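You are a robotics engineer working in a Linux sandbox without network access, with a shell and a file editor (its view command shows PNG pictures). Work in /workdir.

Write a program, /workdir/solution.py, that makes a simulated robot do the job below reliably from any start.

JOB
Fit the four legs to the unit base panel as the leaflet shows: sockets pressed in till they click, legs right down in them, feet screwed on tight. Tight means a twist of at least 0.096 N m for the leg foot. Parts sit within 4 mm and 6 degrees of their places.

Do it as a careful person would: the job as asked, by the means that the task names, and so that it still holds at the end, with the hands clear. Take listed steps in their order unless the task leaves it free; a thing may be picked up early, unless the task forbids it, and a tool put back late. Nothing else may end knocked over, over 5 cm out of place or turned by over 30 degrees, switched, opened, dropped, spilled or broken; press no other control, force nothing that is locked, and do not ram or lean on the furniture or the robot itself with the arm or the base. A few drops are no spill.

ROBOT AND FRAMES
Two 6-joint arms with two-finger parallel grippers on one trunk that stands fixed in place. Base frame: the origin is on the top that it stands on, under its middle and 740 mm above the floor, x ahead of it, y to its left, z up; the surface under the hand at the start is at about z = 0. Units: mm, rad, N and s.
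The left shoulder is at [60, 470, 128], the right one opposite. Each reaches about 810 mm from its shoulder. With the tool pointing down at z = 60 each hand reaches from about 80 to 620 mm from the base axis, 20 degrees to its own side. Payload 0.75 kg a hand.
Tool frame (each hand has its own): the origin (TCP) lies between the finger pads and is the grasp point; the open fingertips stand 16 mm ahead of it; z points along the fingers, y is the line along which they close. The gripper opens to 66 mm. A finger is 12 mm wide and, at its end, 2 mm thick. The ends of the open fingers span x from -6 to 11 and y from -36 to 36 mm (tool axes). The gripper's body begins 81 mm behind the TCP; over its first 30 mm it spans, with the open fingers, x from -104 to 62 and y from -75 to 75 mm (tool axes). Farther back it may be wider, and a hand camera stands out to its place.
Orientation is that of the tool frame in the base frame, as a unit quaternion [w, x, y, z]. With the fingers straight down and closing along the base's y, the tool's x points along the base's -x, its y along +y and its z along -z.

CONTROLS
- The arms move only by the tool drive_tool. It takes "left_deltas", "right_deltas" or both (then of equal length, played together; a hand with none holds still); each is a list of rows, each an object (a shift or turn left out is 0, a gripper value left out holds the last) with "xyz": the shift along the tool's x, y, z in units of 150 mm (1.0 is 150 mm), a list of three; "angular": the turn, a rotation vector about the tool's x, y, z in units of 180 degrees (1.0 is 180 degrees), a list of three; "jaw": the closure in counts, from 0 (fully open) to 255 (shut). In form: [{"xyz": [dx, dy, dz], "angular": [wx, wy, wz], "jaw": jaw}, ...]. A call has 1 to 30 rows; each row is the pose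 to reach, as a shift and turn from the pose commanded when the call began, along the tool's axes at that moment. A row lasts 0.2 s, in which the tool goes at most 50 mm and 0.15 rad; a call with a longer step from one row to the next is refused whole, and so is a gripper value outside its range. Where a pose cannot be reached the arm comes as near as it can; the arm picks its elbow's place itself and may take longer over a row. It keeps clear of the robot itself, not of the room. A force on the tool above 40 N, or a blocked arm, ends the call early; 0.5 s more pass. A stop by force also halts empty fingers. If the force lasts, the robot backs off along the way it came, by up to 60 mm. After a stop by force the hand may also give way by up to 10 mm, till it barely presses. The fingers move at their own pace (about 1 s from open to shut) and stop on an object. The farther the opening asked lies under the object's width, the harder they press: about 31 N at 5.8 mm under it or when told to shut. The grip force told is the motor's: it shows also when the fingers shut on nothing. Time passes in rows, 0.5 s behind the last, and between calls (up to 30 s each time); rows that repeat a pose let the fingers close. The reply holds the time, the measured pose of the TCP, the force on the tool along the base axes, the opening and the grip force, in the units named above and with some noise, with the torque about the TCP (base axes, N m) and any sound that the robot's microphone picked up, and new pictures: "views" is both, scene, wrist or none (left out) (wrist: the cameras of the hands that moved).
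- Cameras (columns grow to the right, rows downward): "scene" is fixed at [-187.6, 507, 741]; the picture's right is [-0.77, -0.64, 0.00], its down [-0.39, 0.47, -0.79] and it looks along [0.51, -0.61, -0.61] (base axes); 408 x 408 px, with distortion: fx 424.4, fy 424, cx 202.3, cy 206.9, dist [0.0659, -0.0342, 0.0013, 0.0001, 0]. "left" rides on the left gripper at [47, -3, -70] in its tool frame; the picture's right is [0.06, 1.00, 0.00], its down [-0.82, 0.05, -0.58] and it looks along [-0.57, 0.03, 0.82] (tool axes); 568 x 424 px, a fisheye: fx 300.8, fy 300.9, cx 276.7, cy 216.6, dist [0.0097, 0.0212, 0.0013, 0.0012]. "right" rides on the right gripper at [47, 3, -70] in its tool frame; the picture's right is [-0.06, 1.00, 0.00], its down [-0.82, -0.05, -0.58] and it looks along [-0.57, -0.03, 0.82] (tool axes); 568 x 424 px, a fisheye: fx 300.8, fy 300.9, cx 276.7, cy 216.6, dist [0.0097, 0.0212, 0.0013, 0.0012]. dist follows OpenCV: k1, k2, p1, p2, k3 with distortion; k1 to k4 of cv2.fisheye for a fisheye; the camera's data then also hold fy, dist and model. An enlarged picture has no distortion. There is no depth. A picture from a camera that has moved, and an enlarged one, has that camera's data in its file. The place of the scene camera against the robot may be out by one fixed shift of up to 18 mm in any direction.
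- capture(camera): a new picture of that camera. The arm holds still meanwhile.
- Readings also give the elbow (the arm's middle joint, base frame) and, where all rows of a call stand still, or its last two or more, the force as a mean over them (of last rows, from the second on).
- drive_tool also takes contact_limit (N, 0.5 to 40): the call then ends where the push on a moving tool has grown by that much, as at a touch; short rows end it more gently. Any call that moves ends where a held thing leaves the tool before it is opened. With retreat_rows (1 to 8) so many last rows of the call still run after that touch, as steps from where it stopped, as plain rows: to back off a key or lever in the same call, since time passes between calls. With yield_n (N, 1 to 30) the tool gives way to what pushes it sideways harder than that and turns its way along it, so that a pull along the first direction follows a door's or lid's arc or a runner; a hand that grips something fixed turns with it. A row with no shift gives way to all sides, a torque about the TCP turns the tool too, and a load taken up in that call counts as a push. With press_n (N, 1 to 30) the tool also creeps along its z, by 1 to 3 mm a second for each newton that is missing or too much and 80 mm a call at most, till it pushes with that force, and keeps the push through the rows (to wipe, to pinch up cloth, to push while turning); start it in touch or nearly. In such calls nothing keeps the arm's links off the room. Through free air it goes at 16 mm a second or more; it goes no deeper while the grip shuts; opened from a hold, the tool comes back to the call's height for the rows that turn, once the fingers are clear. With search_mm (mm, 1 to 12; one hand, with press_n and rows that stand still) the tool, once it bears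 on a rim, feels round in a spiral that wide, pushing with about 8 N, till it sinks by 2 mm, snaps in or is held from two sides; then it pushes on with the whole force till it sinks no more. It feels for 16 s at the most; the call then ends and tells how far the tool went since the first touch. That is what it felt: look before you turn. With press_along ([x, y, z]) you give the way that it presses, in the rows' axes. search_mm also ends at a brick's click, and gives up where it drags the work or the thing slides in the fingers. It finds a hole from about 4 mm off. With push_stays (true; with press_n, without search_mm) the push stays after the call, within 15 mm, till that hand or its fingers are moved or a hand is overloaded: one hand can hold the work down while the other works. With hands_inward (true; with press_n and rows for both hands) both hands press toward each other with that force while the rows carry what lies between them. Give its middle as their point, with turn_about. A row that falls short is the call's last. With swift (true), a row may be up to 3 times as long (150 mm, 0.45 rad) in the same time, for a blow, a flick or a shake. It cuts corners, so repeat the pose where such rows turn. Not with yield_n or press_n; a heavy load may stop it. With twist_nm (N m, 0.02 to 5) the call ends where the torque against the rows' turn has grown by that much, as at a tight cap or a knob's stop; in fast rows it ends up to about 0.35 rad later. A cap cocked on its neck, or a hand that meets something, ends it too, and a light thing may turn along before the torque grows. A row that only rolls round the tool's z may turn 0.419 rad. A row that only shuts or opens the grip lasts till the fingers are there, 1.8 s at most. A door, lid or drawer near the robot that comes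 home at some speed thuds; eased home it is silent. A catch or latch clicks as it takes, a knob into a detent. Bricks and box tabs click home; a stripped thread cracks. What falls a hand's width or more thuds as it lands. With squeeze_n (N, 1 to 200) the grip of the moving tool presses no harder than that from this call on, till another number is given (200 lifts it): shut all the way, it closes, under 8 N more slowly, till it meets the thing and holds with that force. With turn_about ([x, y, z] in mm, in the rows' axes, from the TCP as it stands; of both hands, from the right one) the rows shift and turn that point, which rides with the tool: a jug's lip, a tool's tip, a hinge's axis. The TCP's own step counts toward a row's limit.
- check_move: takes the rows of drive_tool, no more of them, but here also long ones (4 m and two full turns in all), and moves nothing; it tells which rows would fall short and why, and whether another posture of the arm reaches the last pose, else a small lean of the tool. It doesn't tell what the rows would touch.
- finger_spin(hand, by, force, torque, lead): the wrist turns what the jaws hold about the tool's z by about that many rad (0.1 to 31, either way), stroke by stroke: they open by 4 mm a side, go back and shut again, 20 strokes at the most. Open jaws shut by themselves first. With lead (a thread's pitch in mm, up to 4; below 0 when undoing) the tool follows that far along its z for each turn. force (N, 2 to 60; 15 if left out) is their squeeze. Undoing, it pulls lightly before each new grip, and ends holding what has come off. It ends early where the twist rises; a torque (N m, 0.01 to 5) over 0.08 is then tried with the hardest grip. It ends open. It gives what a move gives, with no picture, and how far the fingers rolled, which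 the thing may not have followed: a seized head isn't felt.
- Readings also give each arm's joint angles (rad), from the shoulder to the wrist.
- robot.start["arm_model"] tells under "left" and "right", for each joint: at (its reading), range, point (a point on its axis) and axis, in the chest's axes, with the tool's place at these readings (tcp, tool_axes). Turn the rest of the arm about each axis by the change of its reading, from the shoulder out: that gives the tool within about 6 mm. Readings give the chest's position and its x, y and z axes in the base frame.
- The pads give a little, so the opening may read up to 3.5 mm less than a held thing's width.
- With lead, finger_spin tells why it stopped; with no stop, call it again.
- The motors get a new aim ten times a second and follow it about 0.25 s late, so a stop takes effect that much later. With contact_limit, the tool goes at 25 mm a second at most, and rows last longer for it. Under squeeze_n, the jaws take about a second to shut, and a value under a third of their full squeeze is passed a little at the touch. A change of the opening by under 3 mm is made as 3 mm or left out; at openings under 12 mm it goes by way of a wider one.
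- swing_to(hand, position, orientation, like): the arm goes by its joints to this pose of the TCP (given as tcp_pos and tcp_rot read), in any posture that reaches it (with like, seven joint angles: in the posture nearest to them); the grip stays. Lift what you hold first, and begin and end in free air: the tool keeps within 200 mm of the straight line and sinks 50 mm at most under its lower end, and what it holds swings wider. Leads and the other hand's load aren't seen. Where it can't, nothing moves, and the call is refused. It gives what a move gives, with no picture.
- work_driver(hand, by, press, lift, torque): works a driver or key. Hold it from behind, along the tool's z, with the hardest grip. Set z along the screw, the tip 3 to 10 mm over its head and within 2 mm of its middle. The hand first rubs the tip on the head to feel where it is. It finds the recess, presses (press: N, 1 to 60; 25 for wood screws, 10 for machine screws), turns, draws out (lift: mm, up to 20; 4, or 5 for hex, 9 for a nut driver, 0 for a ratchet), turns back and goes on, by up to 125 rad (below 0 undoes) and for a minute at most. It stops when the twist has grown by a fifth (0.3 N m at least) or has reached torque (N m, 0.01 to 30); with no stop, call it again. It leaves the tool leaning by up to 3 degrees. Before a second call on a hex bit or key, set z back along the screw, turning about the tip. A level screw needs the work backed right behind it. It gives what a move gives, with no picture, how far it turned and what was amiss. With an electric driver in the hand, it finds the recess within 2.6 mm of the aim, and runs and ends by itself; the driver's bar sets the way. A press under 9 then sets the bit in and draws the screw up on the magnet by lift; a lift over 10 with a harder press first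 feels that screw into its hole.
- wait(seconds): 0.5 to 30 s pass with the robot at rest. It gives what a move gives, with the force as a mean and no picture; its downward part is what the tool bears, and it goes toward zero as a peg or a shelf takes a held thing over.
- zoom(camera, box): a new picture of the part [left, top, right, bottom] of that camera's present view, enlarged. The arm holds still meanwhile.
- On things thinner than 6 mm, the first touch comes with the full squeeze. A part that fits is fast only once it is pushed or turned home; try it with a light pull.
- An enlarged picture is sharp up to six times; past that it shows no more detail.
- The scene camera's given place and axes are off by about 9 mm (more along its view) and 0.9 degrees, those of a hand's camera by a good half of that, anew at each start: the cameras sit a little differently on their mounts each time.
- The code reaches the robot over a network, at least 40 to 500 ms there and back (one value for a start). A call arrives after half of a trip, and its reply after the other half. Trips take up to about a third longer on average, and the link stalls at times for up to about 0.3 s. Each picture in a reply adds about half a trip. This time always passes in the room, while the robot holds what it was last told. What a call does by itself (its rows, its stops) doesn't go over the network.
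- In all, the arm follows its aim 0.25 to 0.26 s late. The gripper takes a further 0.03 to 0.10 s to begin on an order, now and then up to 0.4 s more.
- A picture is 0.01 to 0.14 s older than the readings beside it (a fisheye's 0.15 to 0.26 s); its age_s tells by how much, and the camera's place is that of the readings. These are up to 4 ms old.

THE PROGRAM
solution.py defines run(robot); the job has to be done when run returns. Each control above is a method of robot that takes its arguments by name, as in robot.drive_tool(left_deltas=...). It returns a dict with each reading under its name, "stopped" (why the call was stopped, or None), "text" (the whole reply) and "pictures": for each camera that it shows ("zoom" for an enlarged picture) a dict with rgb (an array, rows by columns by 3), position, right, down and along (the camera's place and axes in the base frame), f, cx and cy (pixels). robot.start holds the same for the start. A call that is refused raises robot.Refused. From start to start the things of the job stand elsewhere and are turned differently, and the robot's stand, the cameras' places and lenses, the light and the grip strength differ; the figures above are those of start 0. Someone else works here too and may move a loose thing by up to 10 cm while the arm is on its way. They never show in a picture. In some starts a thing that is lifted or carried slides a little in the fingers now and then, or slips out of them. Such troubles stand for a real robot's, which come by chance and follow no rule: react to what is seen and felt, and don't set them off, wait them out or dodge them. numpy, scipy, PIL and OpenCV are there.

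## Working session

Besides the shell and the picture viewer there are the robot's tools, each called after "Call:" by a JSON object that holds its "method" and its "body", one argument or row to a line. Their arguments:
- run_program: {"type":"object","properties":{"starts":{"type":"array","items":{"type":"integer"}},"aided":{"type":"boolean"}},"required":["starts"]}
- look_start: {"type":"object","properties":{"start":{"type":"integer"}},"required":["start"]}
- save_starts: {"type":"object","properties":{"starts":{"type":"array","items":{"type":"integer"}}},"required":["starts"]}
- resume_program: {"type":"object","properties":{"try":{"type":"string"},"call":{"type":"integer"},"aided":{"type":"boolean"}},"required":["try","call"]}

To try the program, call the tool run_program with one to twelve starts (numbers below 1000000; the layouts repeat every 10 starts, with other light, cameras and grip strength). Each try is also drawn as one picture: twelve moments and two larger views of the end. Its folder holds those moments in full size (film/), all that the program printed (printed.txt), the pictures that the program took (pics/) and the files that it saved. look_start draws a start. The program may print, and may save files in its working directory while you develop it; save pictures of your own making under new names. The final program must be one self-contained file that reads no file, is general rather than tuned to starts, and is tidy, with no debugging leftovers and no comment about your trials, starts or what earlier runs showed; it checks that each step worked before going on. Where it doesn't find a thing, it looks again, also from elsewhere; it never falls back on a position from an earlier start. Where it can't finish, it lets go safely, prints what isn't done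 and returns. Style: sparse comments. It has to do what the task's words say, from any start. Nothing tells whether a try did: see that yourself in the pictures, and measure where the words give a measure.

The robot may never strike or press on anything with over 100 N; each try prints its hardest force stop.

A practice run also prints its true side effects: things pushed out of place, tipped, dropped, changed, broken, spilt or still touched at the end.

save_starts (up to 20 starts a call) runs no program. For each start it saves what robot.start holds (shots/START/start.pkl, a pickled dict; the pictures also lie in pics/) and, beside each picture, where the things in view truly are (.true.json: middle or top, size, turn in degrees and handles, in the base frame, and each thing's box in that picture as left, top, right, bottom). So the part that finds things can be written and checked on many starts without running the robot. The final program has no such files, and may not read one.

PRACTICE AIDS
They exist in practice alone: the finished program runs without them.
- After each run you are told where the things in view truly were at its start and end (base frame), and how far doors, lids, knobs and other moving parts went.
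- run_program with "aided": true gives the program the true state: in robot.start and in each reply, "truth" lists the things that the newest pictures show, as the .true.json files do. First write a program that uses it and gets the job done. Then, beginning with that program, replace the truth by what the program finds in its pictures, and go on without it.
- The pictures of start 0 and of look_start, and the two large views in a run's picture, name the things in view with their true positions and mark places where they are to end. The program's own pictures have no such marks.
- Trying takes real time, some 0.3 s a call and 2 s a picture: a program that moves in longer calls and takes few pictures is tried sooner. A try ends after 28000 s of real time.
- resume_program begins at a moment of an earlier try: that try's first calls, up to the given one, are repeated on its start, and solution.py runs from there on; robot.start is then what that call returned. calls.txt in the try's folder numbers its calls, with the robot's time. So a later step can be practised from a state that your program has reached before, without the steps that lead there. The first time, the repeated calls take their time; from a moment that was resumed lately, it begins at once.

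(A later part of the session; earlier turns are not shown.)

```bash
cd /workdir; cat src/40_arm.py src/50_plan.py
```

```text
# ---------------------------------------------------------------- one arm

OPEN = 66.0
# Reading minus command of each joint while it rises and while it falls.
LAG = np.array([(-3, 3), (1, 33), (-4, 14), (-4, 4), (-5, 8), (-5, 5)]) * 1e-3
STIFFNESS = np.array([43, 265, 227, 10, 37, 10]) * 1e3


def stations(A, B, step=45.0, turn=0.14):
    d = gap6(B, A)
    n = max(1, math.ceil(norm(d[:3]) / step), math.ceil(norm(d[3:]) / turn))
    return [pose(rot(d[3:] * k / n) @ A[:3, :3], A[:3, 3] + d[:3] * k / n) for k in range(1, n + 1)]


class Arm:
    def __init__(self, robot, side):
        self.robot, self.side = robot, side
        start, model = robot.start, robot.start['arm_model'][side]
        chest = pose(np.array(start['chest axes'], float).T, start['chest position'])
        self.live = [i for i, axis in enumerate(model['axis']) if norm(axis) > 0.5]
        self.at, self.limits = np.array(model['at'])[self.live], np.array(model['range'])[self.live]
        self.axes = unit(np.array(model['axis'])[self.live] @ chest[:3, :3].T)
        self.points = apply(chest, np.array(model['point'])[self.live])
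        self.home = chest @ pose(Rotation.from_matrix(np.array(model['tool_axes']).T).as_matrix(), model['tcp'])
        self.shoulder = self.points[1]
        self.hand_length = norm(self.home[:3, 3] - self.points[4])
        upper, fore = self.points[2] - self.points[1], self.points[4] - self.points[2]
        self.upper, self.fore = norm(upper), norm(fore)
        self.crook = self.at[2] - angle(upper, fore)
        self.signs = np.sign([self.axes[0, 2], 1, 1, self.axes[3] @ fore, 1, self.axes[5] @ self.home[:3, 2]])
        self.errors, self.lag = np.zeros(16), LAG.copy()
        self.part, self.hold, self.sounds, self.knows_fingers = None, None, '', False
        self.take(start)
        self.mount = inv(self.read) @ picture_pose(start['pictures'][side])
        self.sent, self.anchored = self.q.copy(), False

    # Kinematics

    def chain(self, q):
        T, axes, points = np.eye(4), [], []
        for axis, point, turn in zip(self.axes, self.points, q - self.at):
            axes.append(T[:3, :3] @ axis)
            points.append(apply(T, point))
            R = rot(axis * turn)
            T = T @ pose(R, point - R @ point)
        T, axes = T @ self.home, np.array(axes)
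        return T, np.vstack([np.cross(axes, T[:3, 3] - points).T, axes.T])

    def true(self, q, errors=None):
        """Tool pose with the joints' offsets, their sag and the hand's offset allowed for."""
        e = self.errors if errors is None else errors
        lever = self.chain(q)[1][2] / 400
        T, J = self.chain(q + e[:6] + lever * np.r_[0, e[6:10], 0])
        return T @ exp6(e[10:]), J

    def solve(self, T, q, model):
        for _ in range(25):
            F, J = model(q)
            miss = gap6(T, F)
            if norm(miss[:3]) < 0.02 and norm(miss[3:]) < 1e-4:
                return q
            weights = np.array([1, 1, 1, 200, 200, 200])
            J = J * weights[:, None]
            step = np.linalg.solve(J.T @ J + np.eye(6), J.T @ (miss * weights))
            q = q + step * min(1, 0.5 / abs(step).max())
        return None

    def heading(self, p):
        return math.atan2(p[1] - self.shoulder[1], p[0] - self.shoulder[0])

    def wrist(self, T):
        return T[:3, 3] - T[:3, 2] * self.hand_length

    def stretch(self, T):
        return norm(self.wrist(T) - self.shoulder) / (self.upper + self.fore)

    def rough(self, T):
        """Joint angles for a pose without the arm's errors, or None near a limit or a singular posture."""
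        out, swivel = self.wrist(T) - self.shoulder, self.heading(self.wrist(T))
        if not 0.3 < self.stretch(T) < 0.995:
            return None
        bend = math.acos((out @ out - self.upper ** 2 - self.fore ** 2) / (2 * self.upper * self.fore))
        lean = angle(out, Z) - math.atan2(self.fore * math.sin(bend), self.upper + self.fore * math.cos(bend))
        R = rot(-Y * (lean + bend)) @ rot(-Z * swivel) @ T[:3, :3]
        return self.allowed(self.signs * (swivel, lean - self.crook, bend + self.crook, math.atan2(R[1, 2], R[0, 2]),
                                          angle(R[:, 2], Z), math.atan2(R[2, 1], -R[2, 0])))

    def allowed(self, q):
        inside = q is not None and np.all(q > self.limits[:, 0] + 0.06) and np.all(q < self.limits[:, 1] - 0.06)
        return q if inside and q[4] > 0.2 and abs(q[3]) < 1.9 and q[2] > self.crook + 0.25 else None

    def joints(self, T, seed=None):
        seed = self.rough(T) if seed is None else seed
        return None if seed is None else self.allowed(self.solve(T, seed, self.true))

    def aim(self, p, tilt=0.0, roll=0.0):
        """Tool pose at p that points down, leaning away from the shoulder by tilt."""
        R = rot(Z * self.heading(p)) @ rot(Y * (math.pi - tilt)) @ rot(Z * roll)
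        return pose(R, p)

    def trace(self, poses, q=None):
        q, path = self.q if q is None else q, []
        for T in poses:
            before, q = q, self.joints(T, q)
            if q is None or abs(q - before).max() > 0.5:
                return None
            path.append(q)
        return path

    def between(self, corners):
        """Joint angles in short steps along straight lines through the corners."""
        path = []
        for a, b in zip(corners, corners[1:]):
            speed = self.chain((a + b) / 2)[1] @ (b - a)
            n = max(1, norm(speed[:3]) / 32, norm(speed[3:]) / 0.11, abs(b - a).max() / 0.12)
            path += list(line(a, b, math.ceil(n) + 1)[1:])
        return path

    # Commands

    def take(self, reply):
        self.reply = reply
        w, x, y, z = reply[self.side + '_tcp_rot']
        self.read = pose(Rotation.from_quat([x, y, z, w]).as_matrix(), reply[self.side + '_tcp_pos'])
        q = np.array(reply[self.side + '_joint angles'])[self.live]
        exact = self.solve(self.read, q, self.chain)
        self.q = q if exact is None else exact
        self.T = self.true(self.q)[0]
        self.width = reply[self.side + '_width']
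        self.sounds += str(reply.get('heard') or '')
        self.settled = False

    def send(self, path, jaw=None, **options):
        """Plays joint aims as rows; tells whether they ran to their end."""
        base = self.chain(self.sent)[0]
        poses = [base]
        for q in path:
            poses += stations(poses[-1], self.chain(q)[0])
        for i in range(0, len(poses) - 1, 30):
            steps = [log6(inv(poses[i]) @ T) for T in poses[i + 1:i + 31]]
            rows = [{'xyz': (d[:3] / 150).tolist(), 'angular': (d[3:] / math.pi).tolist()} for d in steps]
            if jaw is not None:
                rows[0]['jaw'] = int(round(255 * (1 - np.clip(jaw / OPEN, 0, 1))))
            self.take(self.robot.drive_tool(**{self.side + '_deltas': rows}, **options))
            if self.reply['stopped'] or 'out of reach' in self.reply['text']:
                self.sent, self.anchored = self.q.copy(), False
                return False
        self.sent = path[-1]
        return True

    def play(self, path, jaw=None):
        if not self.send(path, jaw):
            raise Trouble(f"the {self.side} arm was stopped: {self.reply['stopped'] or 'out of reach'}")

    def lead(self, path, push=0.0):
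        """Joint aims that run ahead of path by each joint's friction, and bear down with push."""
        aims, last, ahead = [], self.q, self.q - self.sent
        for q in path:
            bend = -push * self.chain(q)[1][2] / STIFFNESS if push else 0
            way = q - last + 0.1 * bend
            moving = abs(way) > 4e-4
            ahead = np.where(moving, np.where(way > 0, self.lag[:, 0], self.lag[:, 1]), ahead)
            last = np.where(moving, q, last)
            aims.append(q - ahead + bend)
        return aims

    def follow(self, path, jaw=None):
        before = ([self.q] + path)[-2]
        self.play(self.lead(path), jaw)
        lag, way = self.q - self.sent, (path[-1] < before).astype(int)
        for j in np.flatnonzero(abs(path[-1] - before) > 0.015):
            known = self.lag[j, way[j]]
            self.lag[j, way[j]] += np.clip(0.3 * (lag[j] - known), -0.003, 0.003)

    def anchor(self):
        """Makes the commanded pose known again; only in free air."""
        if not self.anchored:
            x, y, z, w = Rotation.from_matrix(self.read[:3, :3]).as_quat()
            self.sent = self.q.copy()
            self.take(self.robot.swing_to(hand=self.side, position=self.read[:3, 3].tolist(), orientation=[w, x, y, z],
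                                          like=self.reply[self.side + '_joint angles']))
            self.anchored = True

    def move(self, poses):
        path = self.trace(poses)
        if path is None:
            raise Trouble(f'the {self.side} arm cannot take that path')
        self.follow(path)

    def nudge(self, T, point, way, strict):
        """Adds to the joints' aims what is missing to T, sparing the joints that would have to turn back."""
        J = self.true(self.q)[1]
        J[:3] += np.cross(J[3:].T, self.T[:3, :3] @ point).T
        miss = np.r_[apply(T, point) - apply(self.T, point), gap6(T, self.T)[3:]]
        step = np.linalg.solve(J, miss if strict else np.r_[way * (miss[:3] @ way), 0, 0, 0])
        free = 0.5 * abs(step) + (0.01, 0, 0, 0, 0, 0) + 1e-4
        W = np.diag([10, 10, 10, 50, 50, 20.0])
        W[:3, :3] -= 9.3 * np.outer(way, way)
        A = W @ J * free
        step += free * np.linalg.solve(A.T @ A + np.eye(6), A.T @ W @ (miss - J @ step))
        self.play([self.sent + step])

    def ease(self, T, point, way):
        """Comes to T along a straight line, on which the joints' friction stays the same."""
        self.move(stations(self.T, shifted(T, way * 56), 15) + [shifted(T, way * h) for h in (44, 34)])
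        for h in (25, 17, 11, 6, 3, 0):
            self.nudge(shifted(T, way * h), point, way, h > 15)
        self.origin = (self.T, self.q, self.sent)

    def sunk(self, depth, push=0.0):
        """Joint aims for going on from the end of ease by depth, bearing down with push."""
        T, q, sent = self.origin
        there = self.solve(shifted(T, -Z * depth), q, self.true)
        if there is None:
            raise Trouble(f'the {self.side} arm cannot go straight down')
        return sent + there - q - push * self.chain(there)[1][2] / STIFFNESS

    def ramp(self, *stages):
        """Rows from the present aims through stages of (aims, number of rows)."""
        path = [self.sent]
        for aims, rows in stages:
            path += list(line(path[-1], aims, rows + 1)[1:])
        return path[1:]

    def grip(self, opening):
        self.play([self.sent], opening)

    def balls(self):
        balls = hand_balls(self.width)
        if self.part:
            own = self.part.shape.balls
            balls = np.vstack([balls, np.c_[apply(self.hold, own[:, :3]), own[:, 3]]])
        return balls

    def look(self, around=None):
        """A picture of the hand's camera, enlarged to the points around if given."""
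        if not self.settled:
            self.play([self.sent])
            self.settled = True
        T = self.T @ self.mount
        if around is None:
            pic = self.robot.capture(camera=self.side)['pictures'][self.side]
        else:
            wide = View(self.robot.start['pictures'][self.side], T)
            p = np.clip(wide.project(around), 0, wide.size)
            half = np.clip(np.ptp(p, axis=0).max() / 2 + 8, 55, wide.size.min() / 2)
            middle = np.clip((p.min(0) + p.max(0)) / 2, half, wide.size - half)
            box = np.r_[middle - half, middle + half].round().astype(int).tolist()
            pic = self.robot.zoom(camera=self.side, box=box)['pictures']['zoom']
        view = View(pic, T, self.q)
        view.hide_fingers(self.T, self.width)
        return view

    # Calibration

    def find_fingers(self):
        """Sets the camera's place on the hand from how it sees the open fingers."""
        view = self.look(apply(self.T, [(x, y, z) for x in (-18, 18) for y in (-48, 48) for z in (16, -5)]))
        looks = [(view, view.red, np.zeros_like(view.hidden))]
        fit = max((Fit(lambda eye: finger_outline(eye, self.width), looks, self.T, [6, 6, 8, .006, .006, .006],
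                       (8, 5, 3, 1.5, 0.8), self.T @ pose(p=(x, y, z)))
                   for x in (-6, 6) for y in (-4, 4) for z in (-8, 8)), key=lambda f: f.count)
        if fit.support < 0.8:
            return False
        self.mount = inv(fit.T) @ view.T
        return True

    def calibrate(self, views, panel):
        """Fits the arm's errors, all but the swivel's, to views of the panel; gives the panel's pose in this arm's terms."""
        slack = np.r_[np.array([0, 0.5, 0.5, 3, 2, 3, 0.3, 0.3, 1, 0.4]) * DEG, 1, 1, 1.5, np.full(3, 0.6 * DEG)]
        play = np.diag(np.r_[1, 1, 1, np.full(3, 0.15 * DEG)] ** 2)
        x = np.zeros(19)

        def placed(x):
            return panel @ exp6(np.r_[x[16:18] * 100, 0, 0, 0, x[18] * 0.3])

        def misses(x):
            return np.concatenate([W @ log6(inv(self.true(q, x[:16] * slack)[0] @ seen) @ placed(x))
                                   for q, seen, W in sights] + [x])

        for off, support, least in ((90, 0.5, 2), (30, 0.7, 3), (10, 0.8, 3), (6, 0.8, 5)):
            sights = []
            for view in views:
                fit = refind_panel([view], placed(x), off) if off > 10 else fit_panel([view], placed(x), off)
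                if fit and fit.support > support and fit.count > 120:
                    sights.append((view.q, inv(self.true(view.q)[0]) @ fit.T, np.linalg.cholesky(np.linalg.inv(fit.cov + play)).T))
            if len(sights) < least:
                return None
            x = least_squares(misses, x, loss='soft_l1', f_scale=2, max_nfev=10).x
            self.correct(x[:16] * slack, views)
        return placed(x)

    def correct(self, errors, views):
        self.errors = errors
        self.T = self.true(self.q)[0]
        for view in views:
            view.T = self.true(view.q)[0] @ self.mount


def align(arms, panels, views):
    """Sets the swivels' errors so that both arms see the panel in one place, and gives that."""
    def seen(x):
        return [turned(T, Z * turn, arm.shoulder) for arm, T, turn in zip(arms, panels, x)]

    x = least_squares(lambda x: np.r_[gap6(*seen(x)) * (1, 1, 1, 0, 0, 300), x * 20], [0, 0]).x
    for arm, turn, own in zip(arms, x, views):
        arm.correct(arm.errors + np.eye(16)[0] * turn * arm.signs[0], own)
    return seen(x)[0]


# ---------------------------------------------------------------- planning

TILTS = np.array([0, 15, 30, 45, 60, 90, 120, 135, -15, -30, -45, -60, -90, -120, -135]) * DEG
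BACK = 75.0


def backed(T, by=BACK):
    return shifted(T, -T[:3, 2] * by)


def strain(arm, room, poses, balls, skip):
    """Cost of working at the first pose and passing the others; infinite if that cannot be done."""
    path = []
    for T in poses:
        path.append(arm.rough(T) if T[2, 2] < -0.4 and arm.stretch(T) < 0.98 else None)
        if path[-1] is None or abs(path[-1] - path[0]).max() > 1 or abs(path[-1][5]) > 2.8:
            return math.inf
    gap, q = room.clearance(poses, balls, skip).min(), path[0]
    if gap < 0.5:
        return math.inf
    excess = np.maximum([(arm.stretch(poses[0]) - 0.85) / 0.05, (0.7 - q[4]) / 0.3, (22 - gap) / 6], 0)
    return float(excess @ excess + (q[3] / 0.5) ** 2 + (q[5] / 1.8) ** 2)


class Place:
    """A pose in which a part can rest, with the ways in which each hand can hold it there."""

    def __init__(self, room, shape, T, skip):
        self.room, self.shape, self.T, self.skip, self.known = room, shape, T, skip, {}

    def grasps(self, arm):
        if arm not in self.known:
            best = self.known[arm] = {}
            for tilt, turn in itertools.product(TILTS, np.arange(0, 360, 10) * DEG):
                G = self.T @ self.shape.grasp(turn, tilt)
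                cost = strain(arm, self.room, [G, backed(G, 35), backed(G), shifted(G, Z * 85)], hand_balls(OPEN), self.skip)
                cost += (angle(G[:3, 2], -Z) / 0.7) ** 2 + (tilt < 0) * 1.5
                if cost < best.get(tilt, (math.inf,))[0]:
                    best[tilt] = (cost, turn)
        return self.known[arm]


def best_carry(arms, start, end):
    """Cheapest way to take a part from one place to another in one grip: (cost, arm, grasp)."""
    ways = [(cost + end.grasps(arm)[tilt][0], arm, start.shape.grasp(turn, tilt))
            for arm in arms for tilt, (cost, turn) in start.grasps(arm).items() if tilt in end.grasps(arm)]
    return min(ways, key=lambda way: way[0], default=(math.inf, None, None))


def resting_places(room, part, leans):
    """Free places on the panel, and on the table where parts have stood, to put a part down."""
    spots = [apply(room.panel, (x, y, 0)) for x in (-60, 0, 60) for y in (-70, 0, 70)] + room.vacated
    for spot, lean in itertools.product(spots, leans):
        if room.distance(spot[None] + Z * 45, room.parts)[0] > 35 and room.gap_to_parts(spot, [part]) > (75 if lean else 55):
            for yaw in np.arange(0, 360, 45 if lean else 360) * DEG:
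                yield Place(room, part.shape, part.shape.resting(spot, yaw, lean * DEG), [part])


def plan_carry(arms, room, shape, hole):
    """Next carry toward filling the hole: (part, arm, grasp, pose to put it down at or None for the hole)."""
    seat = Place(room, shape, room.seat(hole, shape), [p for p in room.parts if p.hole == hole])
    loose = [(p, Place(room, shape, p.T, [p])) for p in room.parts if p.shape is shape and p.hole is None]
    ways = [(*best_carry(arms, start, seat), part, None) for part, start in loose]
    for leans in ((0,), (LYING[shape],)):
        if min([way[0] for way in ways], default=0) < (12, 30)[leans != (0,)]:
            break
        for part, start in loose:
            for stop in resting_places(room, part, leans):
                cost, arm, grasp = best_carry(arms, start, stop)
                if cost < math.inf:
                    ways.append((cost + best_carry(arms, stop, seat)[0] + 5, arm, grasp, part, stop.T))
    cost, arm, grasp, part, stop = min(ways, key=lambda way: way[0], default=(math.inf,) * 5)
    if cost == math.inf:
        raise Trouble(f'no {shape.name} can be taken to its place')
    return part, arm, grasp, stop


def plan_stroke(arms, room, foot):
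    """The longest clockwise stroke about a foot: (arm, lean of the hand, first turn, last turn)."""
    skip, step, ways = [p for p in room.parts if p.hole == foot.hole], 5 * DEG, []
    for arm, tilt in itertools.product(arms, np.array([0, 20, 30, 40, 50]) * DEG):
        middle = arm.heading(foot.middle) - log6(foot.T)[5]

        def free(turn):
            G = foot.T @ FOOT.grasp(turn, tilt)
            return strain(arm, room, [G, backed(G)], hand_balls(OPEN), skip) < 13

        if free(middle):
            ends = [next((k for k in range(19) if not free(middle + side * (k + 1) * step)), 19) * step for side in (1, -1)]
            ways.append((sum(ends) - 0.8 * tilt, arm, tilt, middle + ends[0], middle - ends[1]))
    if not ways:
        raise Trouble('no hand can turn the foot')
    return max(ways, key=lambda way: way[0])[1:]
```

```bash
cd /workdir; cat src/30_vision.py src/37_find.py; cat dev/dbg.py dev/lg.sh dev/jr.py dev/pics.py
```

```text
# ---------------------------------------------------------------- pictures

def sample(img, p):
    flat = np.asarray(p, np.float32).reshape(-1, 2)
    rows = np.pad(flat, ((0, -len(flat) % 512), (0, 0))).reshape(-1, 512, 2)
    out = cv2.remap(img, rows, None, cv2.INTER_LINEAR, borderMode=cv2.BORDER_REPLICATE)
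    return out.reshape(-1)[:len(flat)].reshape(np.shape(p)[:-1])


def picture_pose(pic):
    axes = np.array([pic['right'], pic['down'], pic['along']], float).T
    return pose(Rotation.from_matrix(axes).as_matrix(), pic['position'])


class View:
    def __init__(self, pic, T, q=None):
        self.T, self.q = T, q
        self.focal, self.centre = np.array([pic['f'], pic.get('fy', pic['f'])]), np.array([pic['cx'], pic['cy']])
        self.model, self.dist = pic.get('model'), pic.get('dist')
        self.rgb = cv2.GaussianBlur(pic['rgb'].astype(np.float32), (0, 0), 0.8)
        self.size = np.array(self.rgb.shape[1::-1])
        self.red = np.ascontiguousarray(self.rgb[..., 0])
        self.hidden = np.zeros(self.red.shape, np.uint8)
        wood = self.wood()
        paleness = (self.rgb[..., 2] - self.red * wood[2] / wood[0]) / wood[0]
        self.white = np.float32(np.clip((paleness - 0.13) / 0.06, -1, 1) * (self.red > 0.4 * wood[0]))
        self.dark = np.float32(np.clip((0.6 + np.clip(paleness, 0, 0.22) - self.red / wood[0]) / 0.16, 0, 1))

    def pix(self, P):
        x, y, z = P[..., 0], P[..., 1], P[..., 2]
        k = self.dist
        if self.model == 'fisheye':
            r = np.hypot(x, y) + 1e-9
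            t = np.minimum(np.arctan2(r, z), 1.5)
            s = t * t
            g = t * (1 + s * (k[0] + s * (k[1] + s * (k[2] + s * k[3])))) / r
        else:
            g = 1 / np.maximum(z, 1.0)
            if self.model == 'radial':
                s = np.minimum((x * x + y * y) * g * g, 1.5)
                g = g * (1 + s * (k[0] + s * k[1]))
        return np.stack([x * g, y * g], -1) * self.focal + self.centre

    def project(self, P):
        return self.pix((P - self.T[:3, 3]) @ self.T[:3, :3])

    def paint(self, mask, P, value=1):
        """Fills the silhouette of the convex body with corners P."""
        if self.model == 'fisheye' and len(P) <= 12:
            for trio in itertools.combinations(P, 3):
                edge = np.vstack([line(a, b, 8) for a, b in zip(trio, trio[1:] + trio[:1])])
                cv2.fillPoly(mask, [np.round(self.project(edge)).astype(np.int32)], value)
        else:
            hull = cv2.convexHull(np.round(np.clip(self.project(P), -8000, 8000) * 4).astype(np.int32))
            cv2.fillConvexPoly(mask, hull, value, shift=2)

    def hide(self, shape, T):
        for rims in shape.rims:
            middle = rims.mean(0)
            self.paint(self.hidden, apply(T, rims + np.sign(rims - middle) * Z + unit((rims - middle) * (1, 1, 0)) * 2))

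    def hide_fingers(self, tool, opening):
        for P in both_fingers(FINGER, opening) + both_fingers(KNUCKLE, opening):
            self.paint(self.hidden, apply(tool, P))
        grow = 2 * int(self.focal[0] / 100) + 1
        self.hidden = cv2.dilate(self.hidden, np.ones((grow, grow), np.uint8))

    def sees(self, p, hidden=None):
        inside = np.all((p > 2) & (p < self.size - 3), -1)
        return inside & (sample(self.hidden if hidden is None else hidden, p) == 0)

    def wood(self):
        """The table's colour: that of the warm, bright pixels."""
        c = self.rgb[::4, ::4].reshape(-1, 3)
        c = c[c[:, 0] > 0.55 * np.percentile(c[:, 0], 90)]
        warmth = np.log((c[:, 0] + 4) / (c[:, 2] + 4))
        return np.median(c[warmth > np.percentile(warmth, 95) - 0.25], 0)


def find_edges(view, img, hidden, P, N, reach):
    """For outline points P (base frame), the nearest place where img rises along N."""
    p = view.project(P)
    n = view.project(P + 0.1 * N) - p
    scale = np.linalg.norm(n, axis=1) * 10
    n = unit(n)
    span = np.maximum(reach * scale, 1.5)
    s = np.arange(-math.ceil(min(span.max(), 60)) - 2, math.ceil(min(span.max(), 60)) + 2.1, 0.5)
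    profile = sample(img, p[:, None] + s[:, None] * n[:, None])
    rise, s = profile[:, 4:] - profile[:, :-4], s[2:-2]
    peak = np.zeros(rise.shape, bool)
    peak[:, 1:-1] = (rise[:, 1:-1] >= rise[:, :-2]) & (rise[:, 1:-1] > rise[:, 2:])
    merit = np.where(peak & (abs(s) <= span[:, None]), rise * (1 - 0.5 * (s / span[:, None]) ** 2), 0)
    i, k = np.arange(len(p)), np.clip(merit.argmax(1), 1, len(s) - 2)
    a, b, c = rise[i, k - 1], rise[i, k], rise[i, k + 1]
    q = p + n * (s[k] + 0.25 * (a - c) / np.minimum(a - 2 * b + c, -1e-3))[:, None]
    seen = view.sees(p, hidden) & view.sees(q, hidden)
    return q, n, scale, seen, seen & (merit[i, k] > 3) & (b > 5)


class Fit:
    """Moves a body from the pose T0 until its outline lies on the edges of the pictures.

    looks: (view, image that is brighter outside the body, mask of what is hidden).
    slack: how far the pose may be off, along and about the axes of T0.
    """

    def __init__(self, outline, looks, T0, slack, reaches, start=None):
        prior = np.diag(1 / np.asarray(slack, float) ** 2)
        T = T0 if start is None else start
        self.info, self.count, self.support = prior * 0, 0, 0.0
        for reach in reaches:
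            found, total = [], 0
            for view, img, hidden in looks:
                P, N = outline(apply(inv(T), view.T[:3, 3]))
                q, n, scale, seen, ok = find_edges(view, img, hidden, apply(T, P), N @ T[:3, :3].T, reach)
                found.append((view, P[ok], q[ok], n[ok], scale[ok]))
                total += seen.sum()
            scale = np.concatenate([f[4] for f in found])
            if len(scale) < 8:
                self.count, self.support = 0, 0.0
                break
            for _ in range(4):
                miss, J = map(np.concatenate, zip(*[self.linearise(T, *f) for f in found]))
                noise = np.maximum(reach / 6, np.hypot(0.12, 0.25 / scale))
                weight = 0.25 / (noise ** 2 + miss ** 2) ** 2 * noise ** 2
                self.info = (J.T * weight) @ J
                step = np.linalg.solve(self.info + prior, J.T @ (weight * miss) - prior @ log6(inv(T0) @ T))
                T = T @ exp6(step)
            self.count = int(np.sum(abs(miss) < np.maximum(0.5, 0.8 / scale)))
            self.support = self.count / max(total, 1)
        self.T, self.cov = T, np.linalg.inv(self.info + prior)

    @staticmethod
    def linearise(T, view, P, q, n, scale):
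        W = apply(T, P)
        p = view.project(W)
        G = np.stack([np.sum((view.project(W + 0.1 * T[:3, i]) - p) * n, 1) for i in range(3)], 1) * 10 / scale[:, None]
        return np.sum((q - p) * n, 1) / scale, np.c_[G, np.cross(P, G)]


class Grid:
    """The table seen from above."""

    def __init__(self, x, y, step):
        self.step = step
        self.points = np.stack(np.meshgrid(np.arange(*x, step), np.arange(*y, step), [0.0], indexing='ij'), -1)[:, :, 0]

    def gather(self, view, img, z):
        p = view.project(self.points + Z * z)
        return sample(img, p), view.sees(p)

    def white(self, views, z):
        """+1 where the views show white at height z, -1 where they show wood."""
        total, count = 0, 0
        for view in views:
            value, seen = self.gather(view, view.white, z)
            total, count = total + value * seen, count + seen
        return np.float32(total / np.maximum(count, 1))

    def match(self, img, pattern, size, yaws, allowed=True):
        """Best place and turn for pattern(x, y), and its score from -1 to 1."""
        a = np.arange(-(size // self.step), size // self.step + 1) * self.step
        x, y = np.meshgrid(a, a, indexing='ij')
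        best = (-1, None)
        for yaw in yaws:
            c, s = math.cos(yaw), math.sin(yaw)
            kernel = np.float32(pattern(c * x + s * y, c * y - s * x))
            score = cv2.filter2D(img, -1, kernel / abs(kernel).sum(), borderType=cv2.BORDER_CONSTANT) * allowed
            i = np.unravel_index(score.argmax(), score.shape)
            if score[i] > best[0]:
                best = (float(score[i]), pose(rot(Z * yaw), self.points[i]))
        return best


def panel_pattern(x, y):
    outside = np.maximum(abs(x) - PANEL_HALF[0], abs(y) - PANEL_HALF[1])
    return np.where(outside < 0, np.where(outside > -24, 1.0, 0.15), -1.5 * (outside < 20))


def search_panel(views):
    grid = Grid((0, 720), (-520, 340), 4.0)
    score, T = grid.match(grid.white(views, PANEL_THICK), panel_pattern, 260, np.arange(-90, 90, 3) * DEG)
    return shifted(T, Z * PANEL_THICK) if score > 0.3 else None


def fit_panel(views, T, off, lift=None):
    lift = 0.7 * off if lift is None else lift
    return Fit(panel_outline, [(v, v.red * 0.6 - v.rgb[..., 2], v.hidden) for v in views], T,
               (off, off, lift, lift / 240, lift / 240, off / 330), [r for r in (16, 10, 6, 4, 2, 1) if r <= off])


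def refind_panel(views, T, off):
    (x, y), yaw = T[:2, 3], log6(T)[5]
    grid = Grid((x - off - 220, x + off + 220), (y - off - 220, y + off + 220), 4.0)
    score, found = grid.match(grid.white(views, PANEL_THICK), panel_pattern, 260, yaw + np.arange(-12, 13, 3) * DEG,
                              np.linalg.norm(grid.points - T[:3, 3], axis=-1) < off)
    return fit_panel(views, shifted(found, Z * PANEL_THICK), 20) if score > 0.2 else None


# ---------------------------------------------------------------- finding things

# Ways a part can rest: (shape, lean in degrees, bonus for being the usual way).
STANCES = [(SOCKET, 0, 0.05), (SOCKET, 14, 0), (SOCKET, 29, 0.05), (SOCKET, 103, 0), (SOCKET, 180, 0),
           (LEG, 0, 0.05), (LEG, 90, 0), (FOOT, 0, 0.05), (FOOT, 77.5, 0), (FOOT, 180, 0)]


def leaflet_pattern(x, y):
    outside = np.maximum(-x, abs(y) - LEAFLET_HALF)
    return np.where(x < 28, np.where(outside < 0, 1.0, -1.0 * (outside < 16)), 0) * (1 + 3 * (abs(y) > LEAFLET_HALF - 20))


def search_leaflet(views, panel):
    grid = Grid((200, 900), (-700, 500), 4.0)
    beside = box_distance(apply(inv(panel), grid.points) * (1, 1, 0), -PANEL_HALF - Z, PANEL_HALF + Z) > 10
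    score, T = grid.match(grid.white(views, 0) * beside, leaflet_pattern, 240, np.arange(-30, 31, 2) * DEG, beside)
    return T if score > 0.3 else None


def contrast(shape, T, views, shifts=np.zeros((1, 3))):
    """How well the outline parts dark from light, -2 to 1, for each shift of the pose; and the weight of that evidence."""
    total, weight = np.zeros(len(shifts)), np.zeros(len(shifts))
    for view in views:
        eye, middle = view.T[:3, 3], apply(T, shape.middle)
        P, N = shape.outline(apply(inv(T), eye))
        moved = (view.project(middle + shifts) - view.project(middle))[:, None]
        margin = 1 + norm(middle - eye) / 220
        inner, outer = (view.project(apply(T, P[::3] + side * margin * N[::3])) + moved for side in (-1, 1))
        seen = view.sees(inner) & view.sees(outer)
        inside = sample(view.dark, inner)
        total += np.sum((2 * inside - 1 - sample(view.dark, outer)) * seen, 1) / len(inner[0])
        weight += seen.mean(1)
    return total / (weight + 0.1), weight


def best_views(views, p, n=5):
    around = p + np.vstack([ring(8) * 25, ring(8) * 25 + Z * 30])
    merit = [view.sees(view.project(around)).mean() ** 2 / norm(view.T[:3, 3] - p) for view in views]
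    return [views[i] for i in np.argsort(merit)[::-1][:n] if merit[i] > 0.4 / 600]


def fit_part(shape, T, views, off, lift, tilt, pivot=None):
    """Fits a part that is up to off across and lift along its axis from T, and leans by tilt about the pivot."""
    pivot = shape.middle if pivot is None else pivot

    def outline(eye):
        P, N = shape.outline(eye + pivot)
        return P - pivot, N

    fit = Fit(outline, [(v, v.red, v.hidden) for v in views], T @ pose(p=pivot), [off, off, lift, tilt, tilt, 0.001],
              [r for r in (12, 8, 5, 3, 1.5, 0.8) if r <= max(off, 5)])
    fit.T = fit.T @ pose(p=-pivot)
    return fit


def identify(spot, views, shapes):
    """The part that best explains a dark spot, with its score."""
    views = best_views(views, spot + Z * 20)
    shifts = Grid((-18, 19), (-18, 19), 3.0).points.reshape(-1, 3)
    tried = []
    for shape, lean, bonus in STANCES:
        if shape not in shapes or not views:
            continue
        for yaw in np.arange(0, 360, 30 if 0 < lean < 180 else 360) * DEG:
            for z in {0, PANEL_THICK, 0 if lean else PANEL_THICK + shape.low}:
                T = shape.resting(spot + Z * z, yaw, lean * DEG)
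                score = contrast(shape, T, views[:3], shifts)[0]
                tried.append((score.max() + bonus, bonus, shape, shifted(T, shifts[score.argmax()]), 0.15 if 0 < lean < 180 else 0.01))
    best = (0, None)
    for _, bonus, shape, T, tilt in sorted(tried, key=lambda t: -t[0])[:6]:
        fit = fit_part(shape, T, views, 5, 4, tilt)
        score, weight = contrast(shape, fit.T, views)
        score = 0.7 * score[0] + 0.3 * fit.support + bonus
        if score > best[0] and weight[0] > 1.2:
            best = (score, Part(shape, fit.T))
    return best


def search_parts(views, room):
    """Adds the parts that the room still lacks, trying the places where all views show something dark."""
    grid = Grid((-60, 900), (-800, 560), 4.0)
    allowed = room.fixed(grid.points + Z * 30) > 10
    layers = [[(v, v.project(grid.points + Z * z), np.linalg.norm(grid.points - v.T[:3, 3], axis=-1) < 600) for v in views]
              for z in (22, 40)]
    new = list(room.parts)
    for attempt in range(36):
        shapes = [shape for shape in SHAPES if sum(p.shape is shape for p in room.parts) < len(HOLES)]
        if not shapes:
            return True
        if new or not attempt:
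            for view, part in itertools.product(views, new):
                view.hide(part.shape, part.T)
            filled, new = 0, []
            for layer in layers:
                seen = np.array([view.sees(p) & near for view, p, near in layer])
                dark = np.array([sample(view.dark, p) for view, p, near in layer])
                filled = np.maximum(filled, cv2.blur(np.float32((dark * seen).sum(0) / (seen.sum(0) + 0.5)), (6, 6)))
        i = np.unravel_index((filled * allowed).argmax(), filled.shape)
        if filled[i] < 0.5:
            break
        spot = grid.points[i]
        score, part = identify(spot, views, shapes)
        if part and score > 0.25 and norm((part.middle - spot)[:2]) > 10:
            score, part = max((score, part), identify(part.middle * (1, 1, 0), views, shapes), key=lambda r: r[0])
        allowed &= np.linalg.norm(grid.points - spot, axis=-1) > 24
        if DEBUG: print(spot[:2], filled[i].round(2), round(score, 2), part and (part.shape.name, round(angle(part.T[:3, 2], Z) / DEG), part.middle.round()))
        if score > 0.55:
            room.parts.append(part)
            new.append(part)
    return len(room.parts) == 3 * len(HOLES)

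import pickle, time, traceback
np.set_printoptions(suppress=True, linewidth=220, precision=1)
DEBUG=False
_log=open('log.txt','w'); _S={'n':0,'t':0}
def _f(x):
    if isinstance(x,np.ndarray) and x.shape==(6,): return str(x*[1,1,1,57.3,57.3,57.3])
    if isinstance(x,(float,np.floating)): return '%.2f'%x
    return str(x)
def LOG(*a): _log.write('%d %.0fs '%(_S['n'],_S['t'])+' '.join(_f(x) for x in a)+'\n'); _log.flush()
def notes(r):
    return ' | '.join(l for l in r['text'].split('\n') if not l.startswith(('t:','left_','right_','chest','left joints','right joints','stops so far')))
class Rec:
    def __init__(self, robot):
        self._r = robot; self.start = robot.start; self.Refused = robot.Refused; self.log = []; self.truth = {}
    def __getattr__(self, name):
        def call(**kw):
            r = getattr(self._r, name)(**kw); _S['n']+=1; _S['t']=r.get('t',_S['t'])
            self.log.append((name, kw, {k:v for k,v in r.items() if k!='pictures'}))
            if r.get('truth'): self.last = r['truth']
            if r.get('stopped') or r.get('heard') or 'out of reach' in r['text']: LOG('   !',name,notes(r)[:200])
            return r
        return call
def TRUTH(job,arm,tag,part=None):
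    rb=job.robot
    if not rb.start.get('truth'): return
    p=(part or arm.part); c=p.middle if part else apply(arm.T@arm.hold,p.shape.middle)
    t=rb.capture(camera='scene')['truth']
    LOG('   truth',tag,[(x['name'].split()[-1],x['centre'],x['yaw'],x['tilt']) for x in t if norm((np.array(x['centre'])-c)[:2])<30 or 'panel' in x['name']])
def CHECK(job):
    for a in job.arms: LOG(a.side,np.degrees(a.errors[:10]),a.errors[10:13],np.degrees(a.errors[13:]))
    LOG('panel',log6(job.room.panel),'leaflet',job.room.leaflet is not None and log6(job.room.leaflet))
    LOG([(p.shape.name,p.middle.round().astype(int).tolist(),round(angle(p.T[:3,2],Z)/DEG)) for p in job.room.parts])
def save_state(job,name):
    pickle.dump(([{k:v for k,v in a.__dict__.items() if k not in('robot','reply','part')} for a in job.arms],job.room.panel,job.room.leaflet,
                 [(p.shape.name,p.T,p.hole,p.done) for p in job.room.parts]),open(name,'wb'))
def run(robot):
    robot=Rec(robot); job=Job(robot); t0=time.time()
    try: job.work()
    except Exception: LOG(traceback.format_exc()); print(traceback.format_exc()[-300:])
    finally:
        print('calls',_S['n'],'t',_S['t'],'missing',job.room.panel is not None and len(job.missing()))
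        pickle.dump(robot.log,open('log.pkl','wb')); save_state(job,'state.pkl')
#!/bin/bash
# lg.sh RUN FROM-pattern : compact log
sed -n "/$2/,\$p" /workdir/runs/$1*/log.txt | grep -v -e '^  [ F]' $3 | sed "s/, ('panel.*//; s/\.0\([],]\)/\1/g; s/^[0-9]* [0-9]*s //; s/  */ /g; s/'//g" | cut -c1-200
exec(open('/workdir/dev/lib.py').read())
import os
class Run:
    def __init__(s,d):
        s.d=d=glob.glob('/workdir/runs/'+d+'*')[0]; s.log=pickle.load(open(d+'/log.pkl','rb'))
        dics,s.panel,s.leaflet,s.parts=pickle.load(open(d+'/state.pkl','rb')); s.arms={}
        for dic in dics:
            a=Arm.__new__(Arm); a.__dict__.update(dic); s.arms[a.side]=a
        fs=[f for f in sorted(glob.glob(d+'/pics/*.png'),key=lambda f:int(os.path.basename(f).split('_')[0])) if not os.path.basename(f).startswith('000')]
        ks=[i for i,(n,kw,r) in enumerate(s.log) if n in('capture','zoom')]
        s.files={k+1:f for k,f in zip(ks,fs)}
    def arm(s,n,side):
        a=s.arms[side]
        r=next(r for _,_,r in s.log[:n][::-1] if side+'_tcp_pos' in r); a.take(r); return a
    def view(s,n):
        f=s.files[n]; pic=json.load(open(f[:-4]+'.json')); pic['rgb']=cv2.imread(f)[...,::-1]
        if 'f' not in pic: pic['f']=pic['fx']
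        a=s.arm(n,s.log[n-1][1]['camera']); v=View(pic,a.T@a.mount,a.q); v.hide_fingers(a.T,a.width); v.tool=a.T
        return v
def overlay(v,S,T,col=(0,0,255),im=None):
    im=gam(v.rgb,.6) if im is None else im
    p=v.project(apply(T,S.outline(apply(inv(T),v.T[:3,3]))[0])); dots(im,p[v.sees(p)],col); return im
import sys
exec(open('/workdir/dev/lib.py').read())
d=sys.argv[1]; fs=sorted(glob.glob(f'/workdir/runs/{d}*/pics/*.png'))
sel=sys.argv[2]; n=int(sys.argv[3]) if len(sys.argv)>3 else 4; f=float(sys.argv[4]) if len(sys.argv)>4 else .6
import os
if ':' in sel: fs=eval('fs[%s]'%sel)
else: fs=[x for x in fs if int(os.path.basename(x).split('_')[0]) in eval(sel+',')]
ims=[]
for x in fs:
    im=gam(cv2.imread(x)[...,::-1],.6); cv2.putText(im,os.path.basename(x)[:-4],(5,25),0,.9,(0,0,255),2); ims.append(im)
sheet(ims,n,f=f)
```

```bash
cd /workdir; ls runs; ls runs/016_start0 | head -30; ls start0 start0/pics; cat runs/016_start0/printed.txt | tail -20
```

```text
002_start0
003_start0
004_start0
005_start1
005_start6
006_start1
007_start0
008_start0
009_start0
010_start0
011_start2
011_start3
011_start6
011_start7
012_start10
012_start11
012_start14
012_start15
012_start18
012_start19
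013_start0
014_start0
015_start0
016_start0
calls.txt
film
film.png
log.pkl
log.txt
pics
printed.txt
solution.py
state.pkl
start0:
pics

start0/pics:
000_left.json
000_left.png
000_right.json
000_right.png
000_scene.json
000_scene.png
 part, arm, grasp, stop = plan_carry(self.arms, room, shape, hole)
                             ~~~~~~~~~~^^^^^^^^^^^^^^^^^^^^^^^^^^^^^^
  File "solution.py", line 992, in plan_carry
    raise Trouble(f'no {shape.name} can be taken to its place')
<run_path>.Trouble: no leg can be taken to its place

calls 1499 t 1937.3 missing 5
```

View /workdir/start0/pics/000_scene.png

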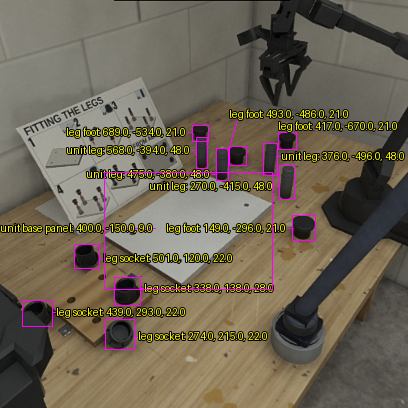

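View /workdir/runs/016_start0/film.png

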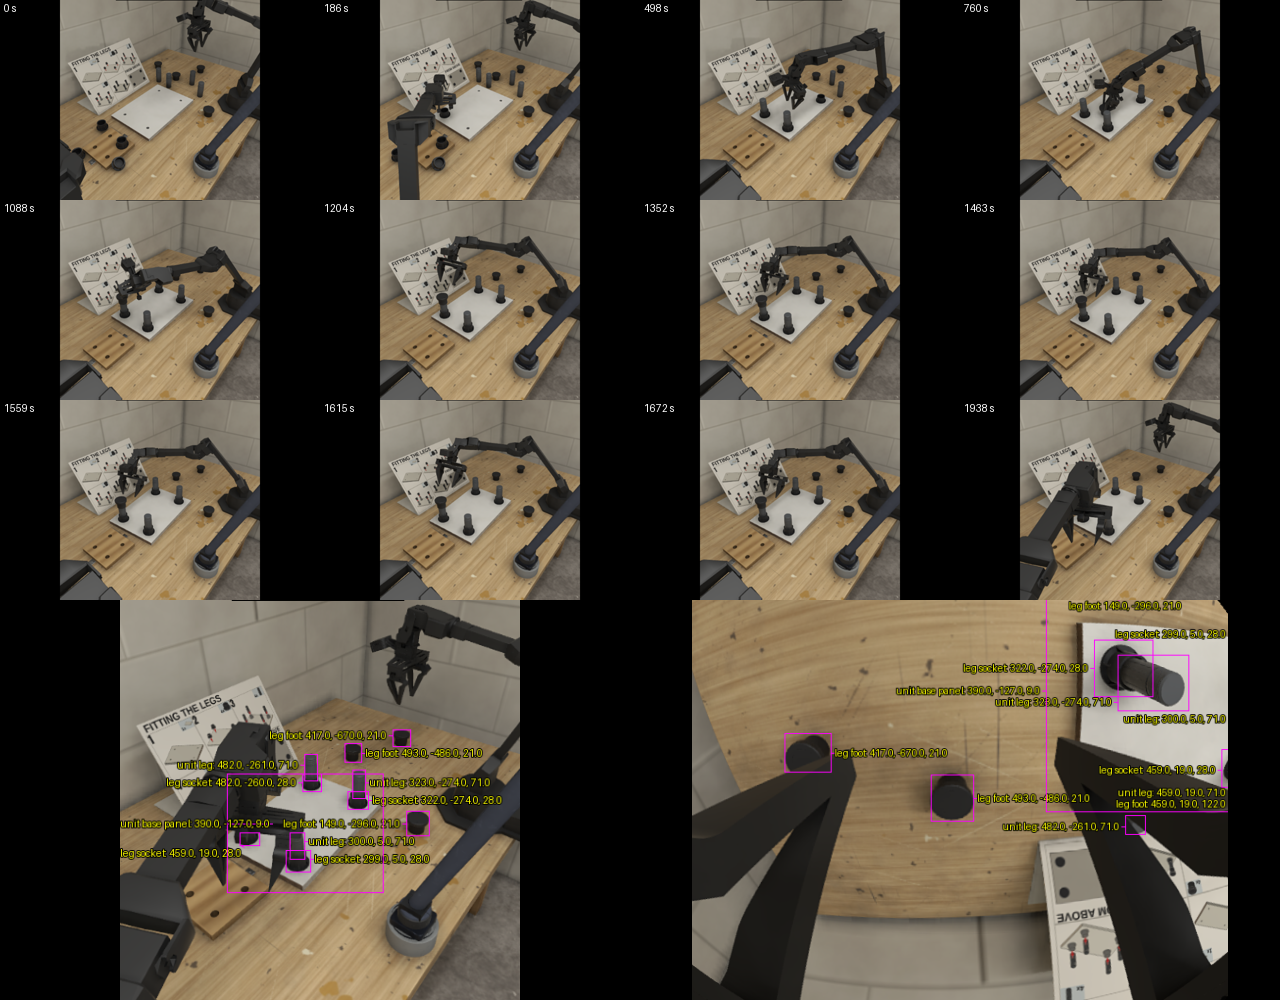

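```bash
cd /workdir; grep -n -e 'strokes' -e '####' runs/016_start0/log.txt | head -20; awk '/strokes/{f=1} f' runs/016_start0/log.txt | sed "s/, ('panel.*//; s/\.0\([],]\)/\1/g; s/  */ /g; s/'//g" | cut -c1-220 | head -60
```

```text
194:484 613s #### trouble the leg is not home
214:582 748s #### trouble the panel is not where it was
231:615 786s #### trouble the panel is not where it was
260:665 841s strokes right 50.00 120.00
452:1313 1672s #### trouble a foot does not run down its thread
459:1499 1937s #### trouble no leg can be taken to its place
665 841s strokes right 50.00 120.00
668 847s see foot 140 0.95 [ 0.9 -0.6 -0.5 0.1 -0.2 0. ]
675 855s at [-0.3 -0.6 0.6 0.1 -0.4 0.2]
677 862s stroke 12.72 10.00 True None [-5.1, -18.9, 16] [-0.1, -0.34, 0.2] [-5.6 0.3 -0.7 4.2 4.7 -1. ]
681 866s truth stroke [(leg, [478, -8, 71], -144, 0), (socket, [478, -8, 28], 103, 0), (foot, [478, -8, 132], 16, 0)
685 875s see foot 146 0.98 [ 0.2 -0.4 0. -0.1 0. 0. ]
692 882s at [ 0.8 -0.7 1.9 0.1 -0.2 -0.3]
694 889s stroke 11.42 10.00 True None [-5.2, -18.2, 15.9] [-0.18, -0.34, 0.17] [-5.9 0.8 -2. 3.9 5.1 -0.9]
698 894s truth stroke [(leg, [478, -8, 71], -145, 0), (socket, [478, -8, 28], 103, 0), (foot, [478, -8, 131], -104, 0)
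702 902s see foot 139 0.93 [-0.3 0.4 -0. 0. 0.1 -0. ]
709 910s at [ 0.5 -0.1 -0.4 -0.3 0.3 -0.1]
711 917s stroke 10.05 10.00 True None [-5.1, -19, 17] [-0.38, -0.34, 0.18] [-5.1 -1.3 -0.1 3.4 4.8 -0.6]
715 921s truth stroke [(leg, [478, -7, 71], -145, 0), (socket, [478, -8, 28], 103, 0), (foot, [478, -7, 130], 136, 0)
719 930s see foot 136 0.92 [ 0. -0.1 0. 0.1 -0.1 -0. ]
726 938s at [ 0.6 -0.5 1.4 0. -0.6 -0.4]
728 945s stroke 8.75 10.00 True None [-6, -19.2, 15.6] [-0.27, -0.46, 0.19] [-5.2 -0.4 -0.9 3.8 4.9 -0.8]
732 950s truth stroke [(leg, [478, -7, 71], -145, 0), (socket, [478, -8, 28], 103, 0), (foot, [478, -7, 128], 15, 0)
736 959s see foot 144 0.97 [ 0.1 0.4 -0.1 0. 0.1 0. ]
743 966s at [-1.7 0.4 -0.8 -0.1 0.5 0.4]
745 973s stroke 7.32 10.00 True None [-2.9, -16.8, 15.4] [-0.07, -0.36, 0.17] [-5.4 0.2 -2.4 3.9 4.7 -0.7]
749 977s truth stroke [(leg, [478, -7, 71], -143, 0), (socket, [477, -8, 28], 103, 0), (foot, [478, -7, 127], -104, 0)
753 987s see foot 133 0.90 [-0.1 0.2 -0. 0. 0. -0. ]
760 994s at [ 0.4 -0.6 -1.2 -0.1 0.3 -0.1]
762 1001s stroke 5.97 10.00 True None [-5.9, -21, 16] [-0.28, -0.17, 0.29] [-4.6 -1.2 0.2 3.5 5.1 -0.8]
766 1005s truth stroke [(leg, [478, -7, 71], -144, 0), (socket, [477, -8, 28], 103, 0), (foot, [478, -7, 126], 136, 0)
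770 1014s see foot 135 0.92 [-0.1 -0.2 -0.1 -0. 0. -0. ]
777 1022s at [ 0.9 -0.3 0.6 0.1 -0.1 -0.2]
779 1029s stroke 4.54 10.00 True None [-3.5, -18, 15.3] [-0.05, -0.35, 0.18] [-5.7 -0. -1.1 4.1 4.7 -0.8]
783 1033s truth stroke [(leg, [478, -8, 71], -145, 0), (socket, [477, -8, 28], 103, 0), (foot, [478, -8, 124], 15, 0)
787 1042s see foot 137 0.93 [ 0.1 -0. 0.1 0. -0. -0. ]
794 1050s at [ 0.5 0.3 1.4 0.1 -0.7 0.4]
796 1056s stroke 3.36 10.00 True None [-2.9, -17.4, 16] [-0.12, -0.33, 0.2] [-5.9 -0.2 -1.4 4.1 4.8 -0.8]
800 1061s truth stroke [(leg, [478, -8, 71], -145, 0), (socket, [477, -8, 28], 103, 0), (foot, [478, -8, 123], -105, 0)
804 1070s see foot 131 0.90 [ 0.2 -0.5 0.1 -0.1 -0. 0. ]
811 1077s at [-0.1 0.7 0. -0.1 -0.1 -0.3]
813 1084s stroke 2.16 10.00 True None [-4.4, -17.9, 16] [-0.35, -0.43, 0.25] [-5.9 -0.7 0.3 3.3 4.9 -0.3]
817 1088s truth stroke [(leg, [478, -7, 71], -156, 0), (socket, [477, -8, 28], 102, 0), (foot, [478, -7, 122], 135, 0)
821 1097s see foot 145 0.98 [-0. 0.6 -0. 0. 0. 0. ]
828 1105s at [-0.7 1. -0.2 -0.1 -0.1 0.1]
830 1108s ! drive_tool stopped in row 5 (right hand): the held thing left the tool; the commanded pose is now the measured one
830 1108s stroke 0.78 22.00 False stopped in row 5 (right hand): the held thing left the tool; the commanded pose is now the measured one [-19.2, -12.2, -0.1] [-0.04, -0.08, -0.04] [ 10.4 -39.2 -60.7 -16.6 12.5 118.9]
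833 1112s truth stroke [(leg, [478, -8, 71], -157, 0), (socket, [477, -8, 28], 103, 0), (foot, [478, -8, 122], 134, 0)
837 1116s see foot 146 0.99 [-0.2 -0.2 0.8 0. -0.1 0. ]
844 1124s at [ 0.6 -1.7 -0.8 -0.3 0.1 0.3]
846 1127s ! drive_tool stopped in row 5 (right hand): the held thing left the tool; the commanded pose is now the measured one
846 1127s stroke 0.81 22.00 False stopped in row 5 (right hand): the held thing left the tool; the commanded pose is now the measured one [-17.6, -12.4, -0.6] [0, -0.05, -0.03] [ 6.2 -36.8 -59.6 -16.3 12.6 118.7]
849 1131s truth stroke [(leg, [478, -8, 71], -155, 0), (socket, [477, -8, 28], 103, 0), (foot, [478, -8, 122], 136, 0)
853 1135s see foot 146 1.00 [-0.2 -0.1 0.9 0. 0. -0. ]
860 1143s at [ 0.1 -0.1 -0.4 0. -0.1 0.2]
862 1146s ! drive_tool stopped in row 4 (right hand): the force on the tool passed its limit at 40 N (the readings are from after the stop); the commanded pose is now the measured one
862 1146s stroke 0.95 22.00 False stopped in row 4 (right hand): the force on the tool passed its limit at 40 N (the readings are from after the stop); the commanded pose is now the measured one [-16.7, -10.9, -6.7] [-0.
865 1149s truth stroke [(leg, [477, -8, 71], -158, 0), (socket, [477, -8, 28], 103, 0), (foot, [477, -8, 122], 133, 0)
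869 1152s see foot 147 0.99 [-0.5 -0.7 0.9 -0.1 -0. 0. ]
876 1160s at [-0.1 0.6 -0.6 -0. 0. -0.2]
878 1164s ! drive_tool stopped in row 5 (right hand): the held thing left the tool; the commanded pose is now the measured one
878 1164s stroke 0.93 22.00 False stopped in row 5 (right hand): the held thing left the tool; the commanded pose is now the measured one [-18.7, -13.4, -0.4] [0.12, -0.04, -0.09] [ 8.8 -35.6 -63. -16.2 13. 118.3]
881 1168s truth stroke [(leg, [477, -8, 71], -155, 0), (socket, [477, -8, 28], 103, 0), (foot, [477, -8, 122], 134, 0)
885 1171s see foot 145 0.98 [ 0.1 0.1 0.8 0.1 -0. -0. ]
892 1180s at [ 0.6 -0.8 2.9 0.2 -0.1 0.3]
894 1183s ! drive_tool stopped in row 4 (right hand): the force on the tool passed its limit at 40 N (the readings are from after the stop); the commanded pose is now the measured one
```

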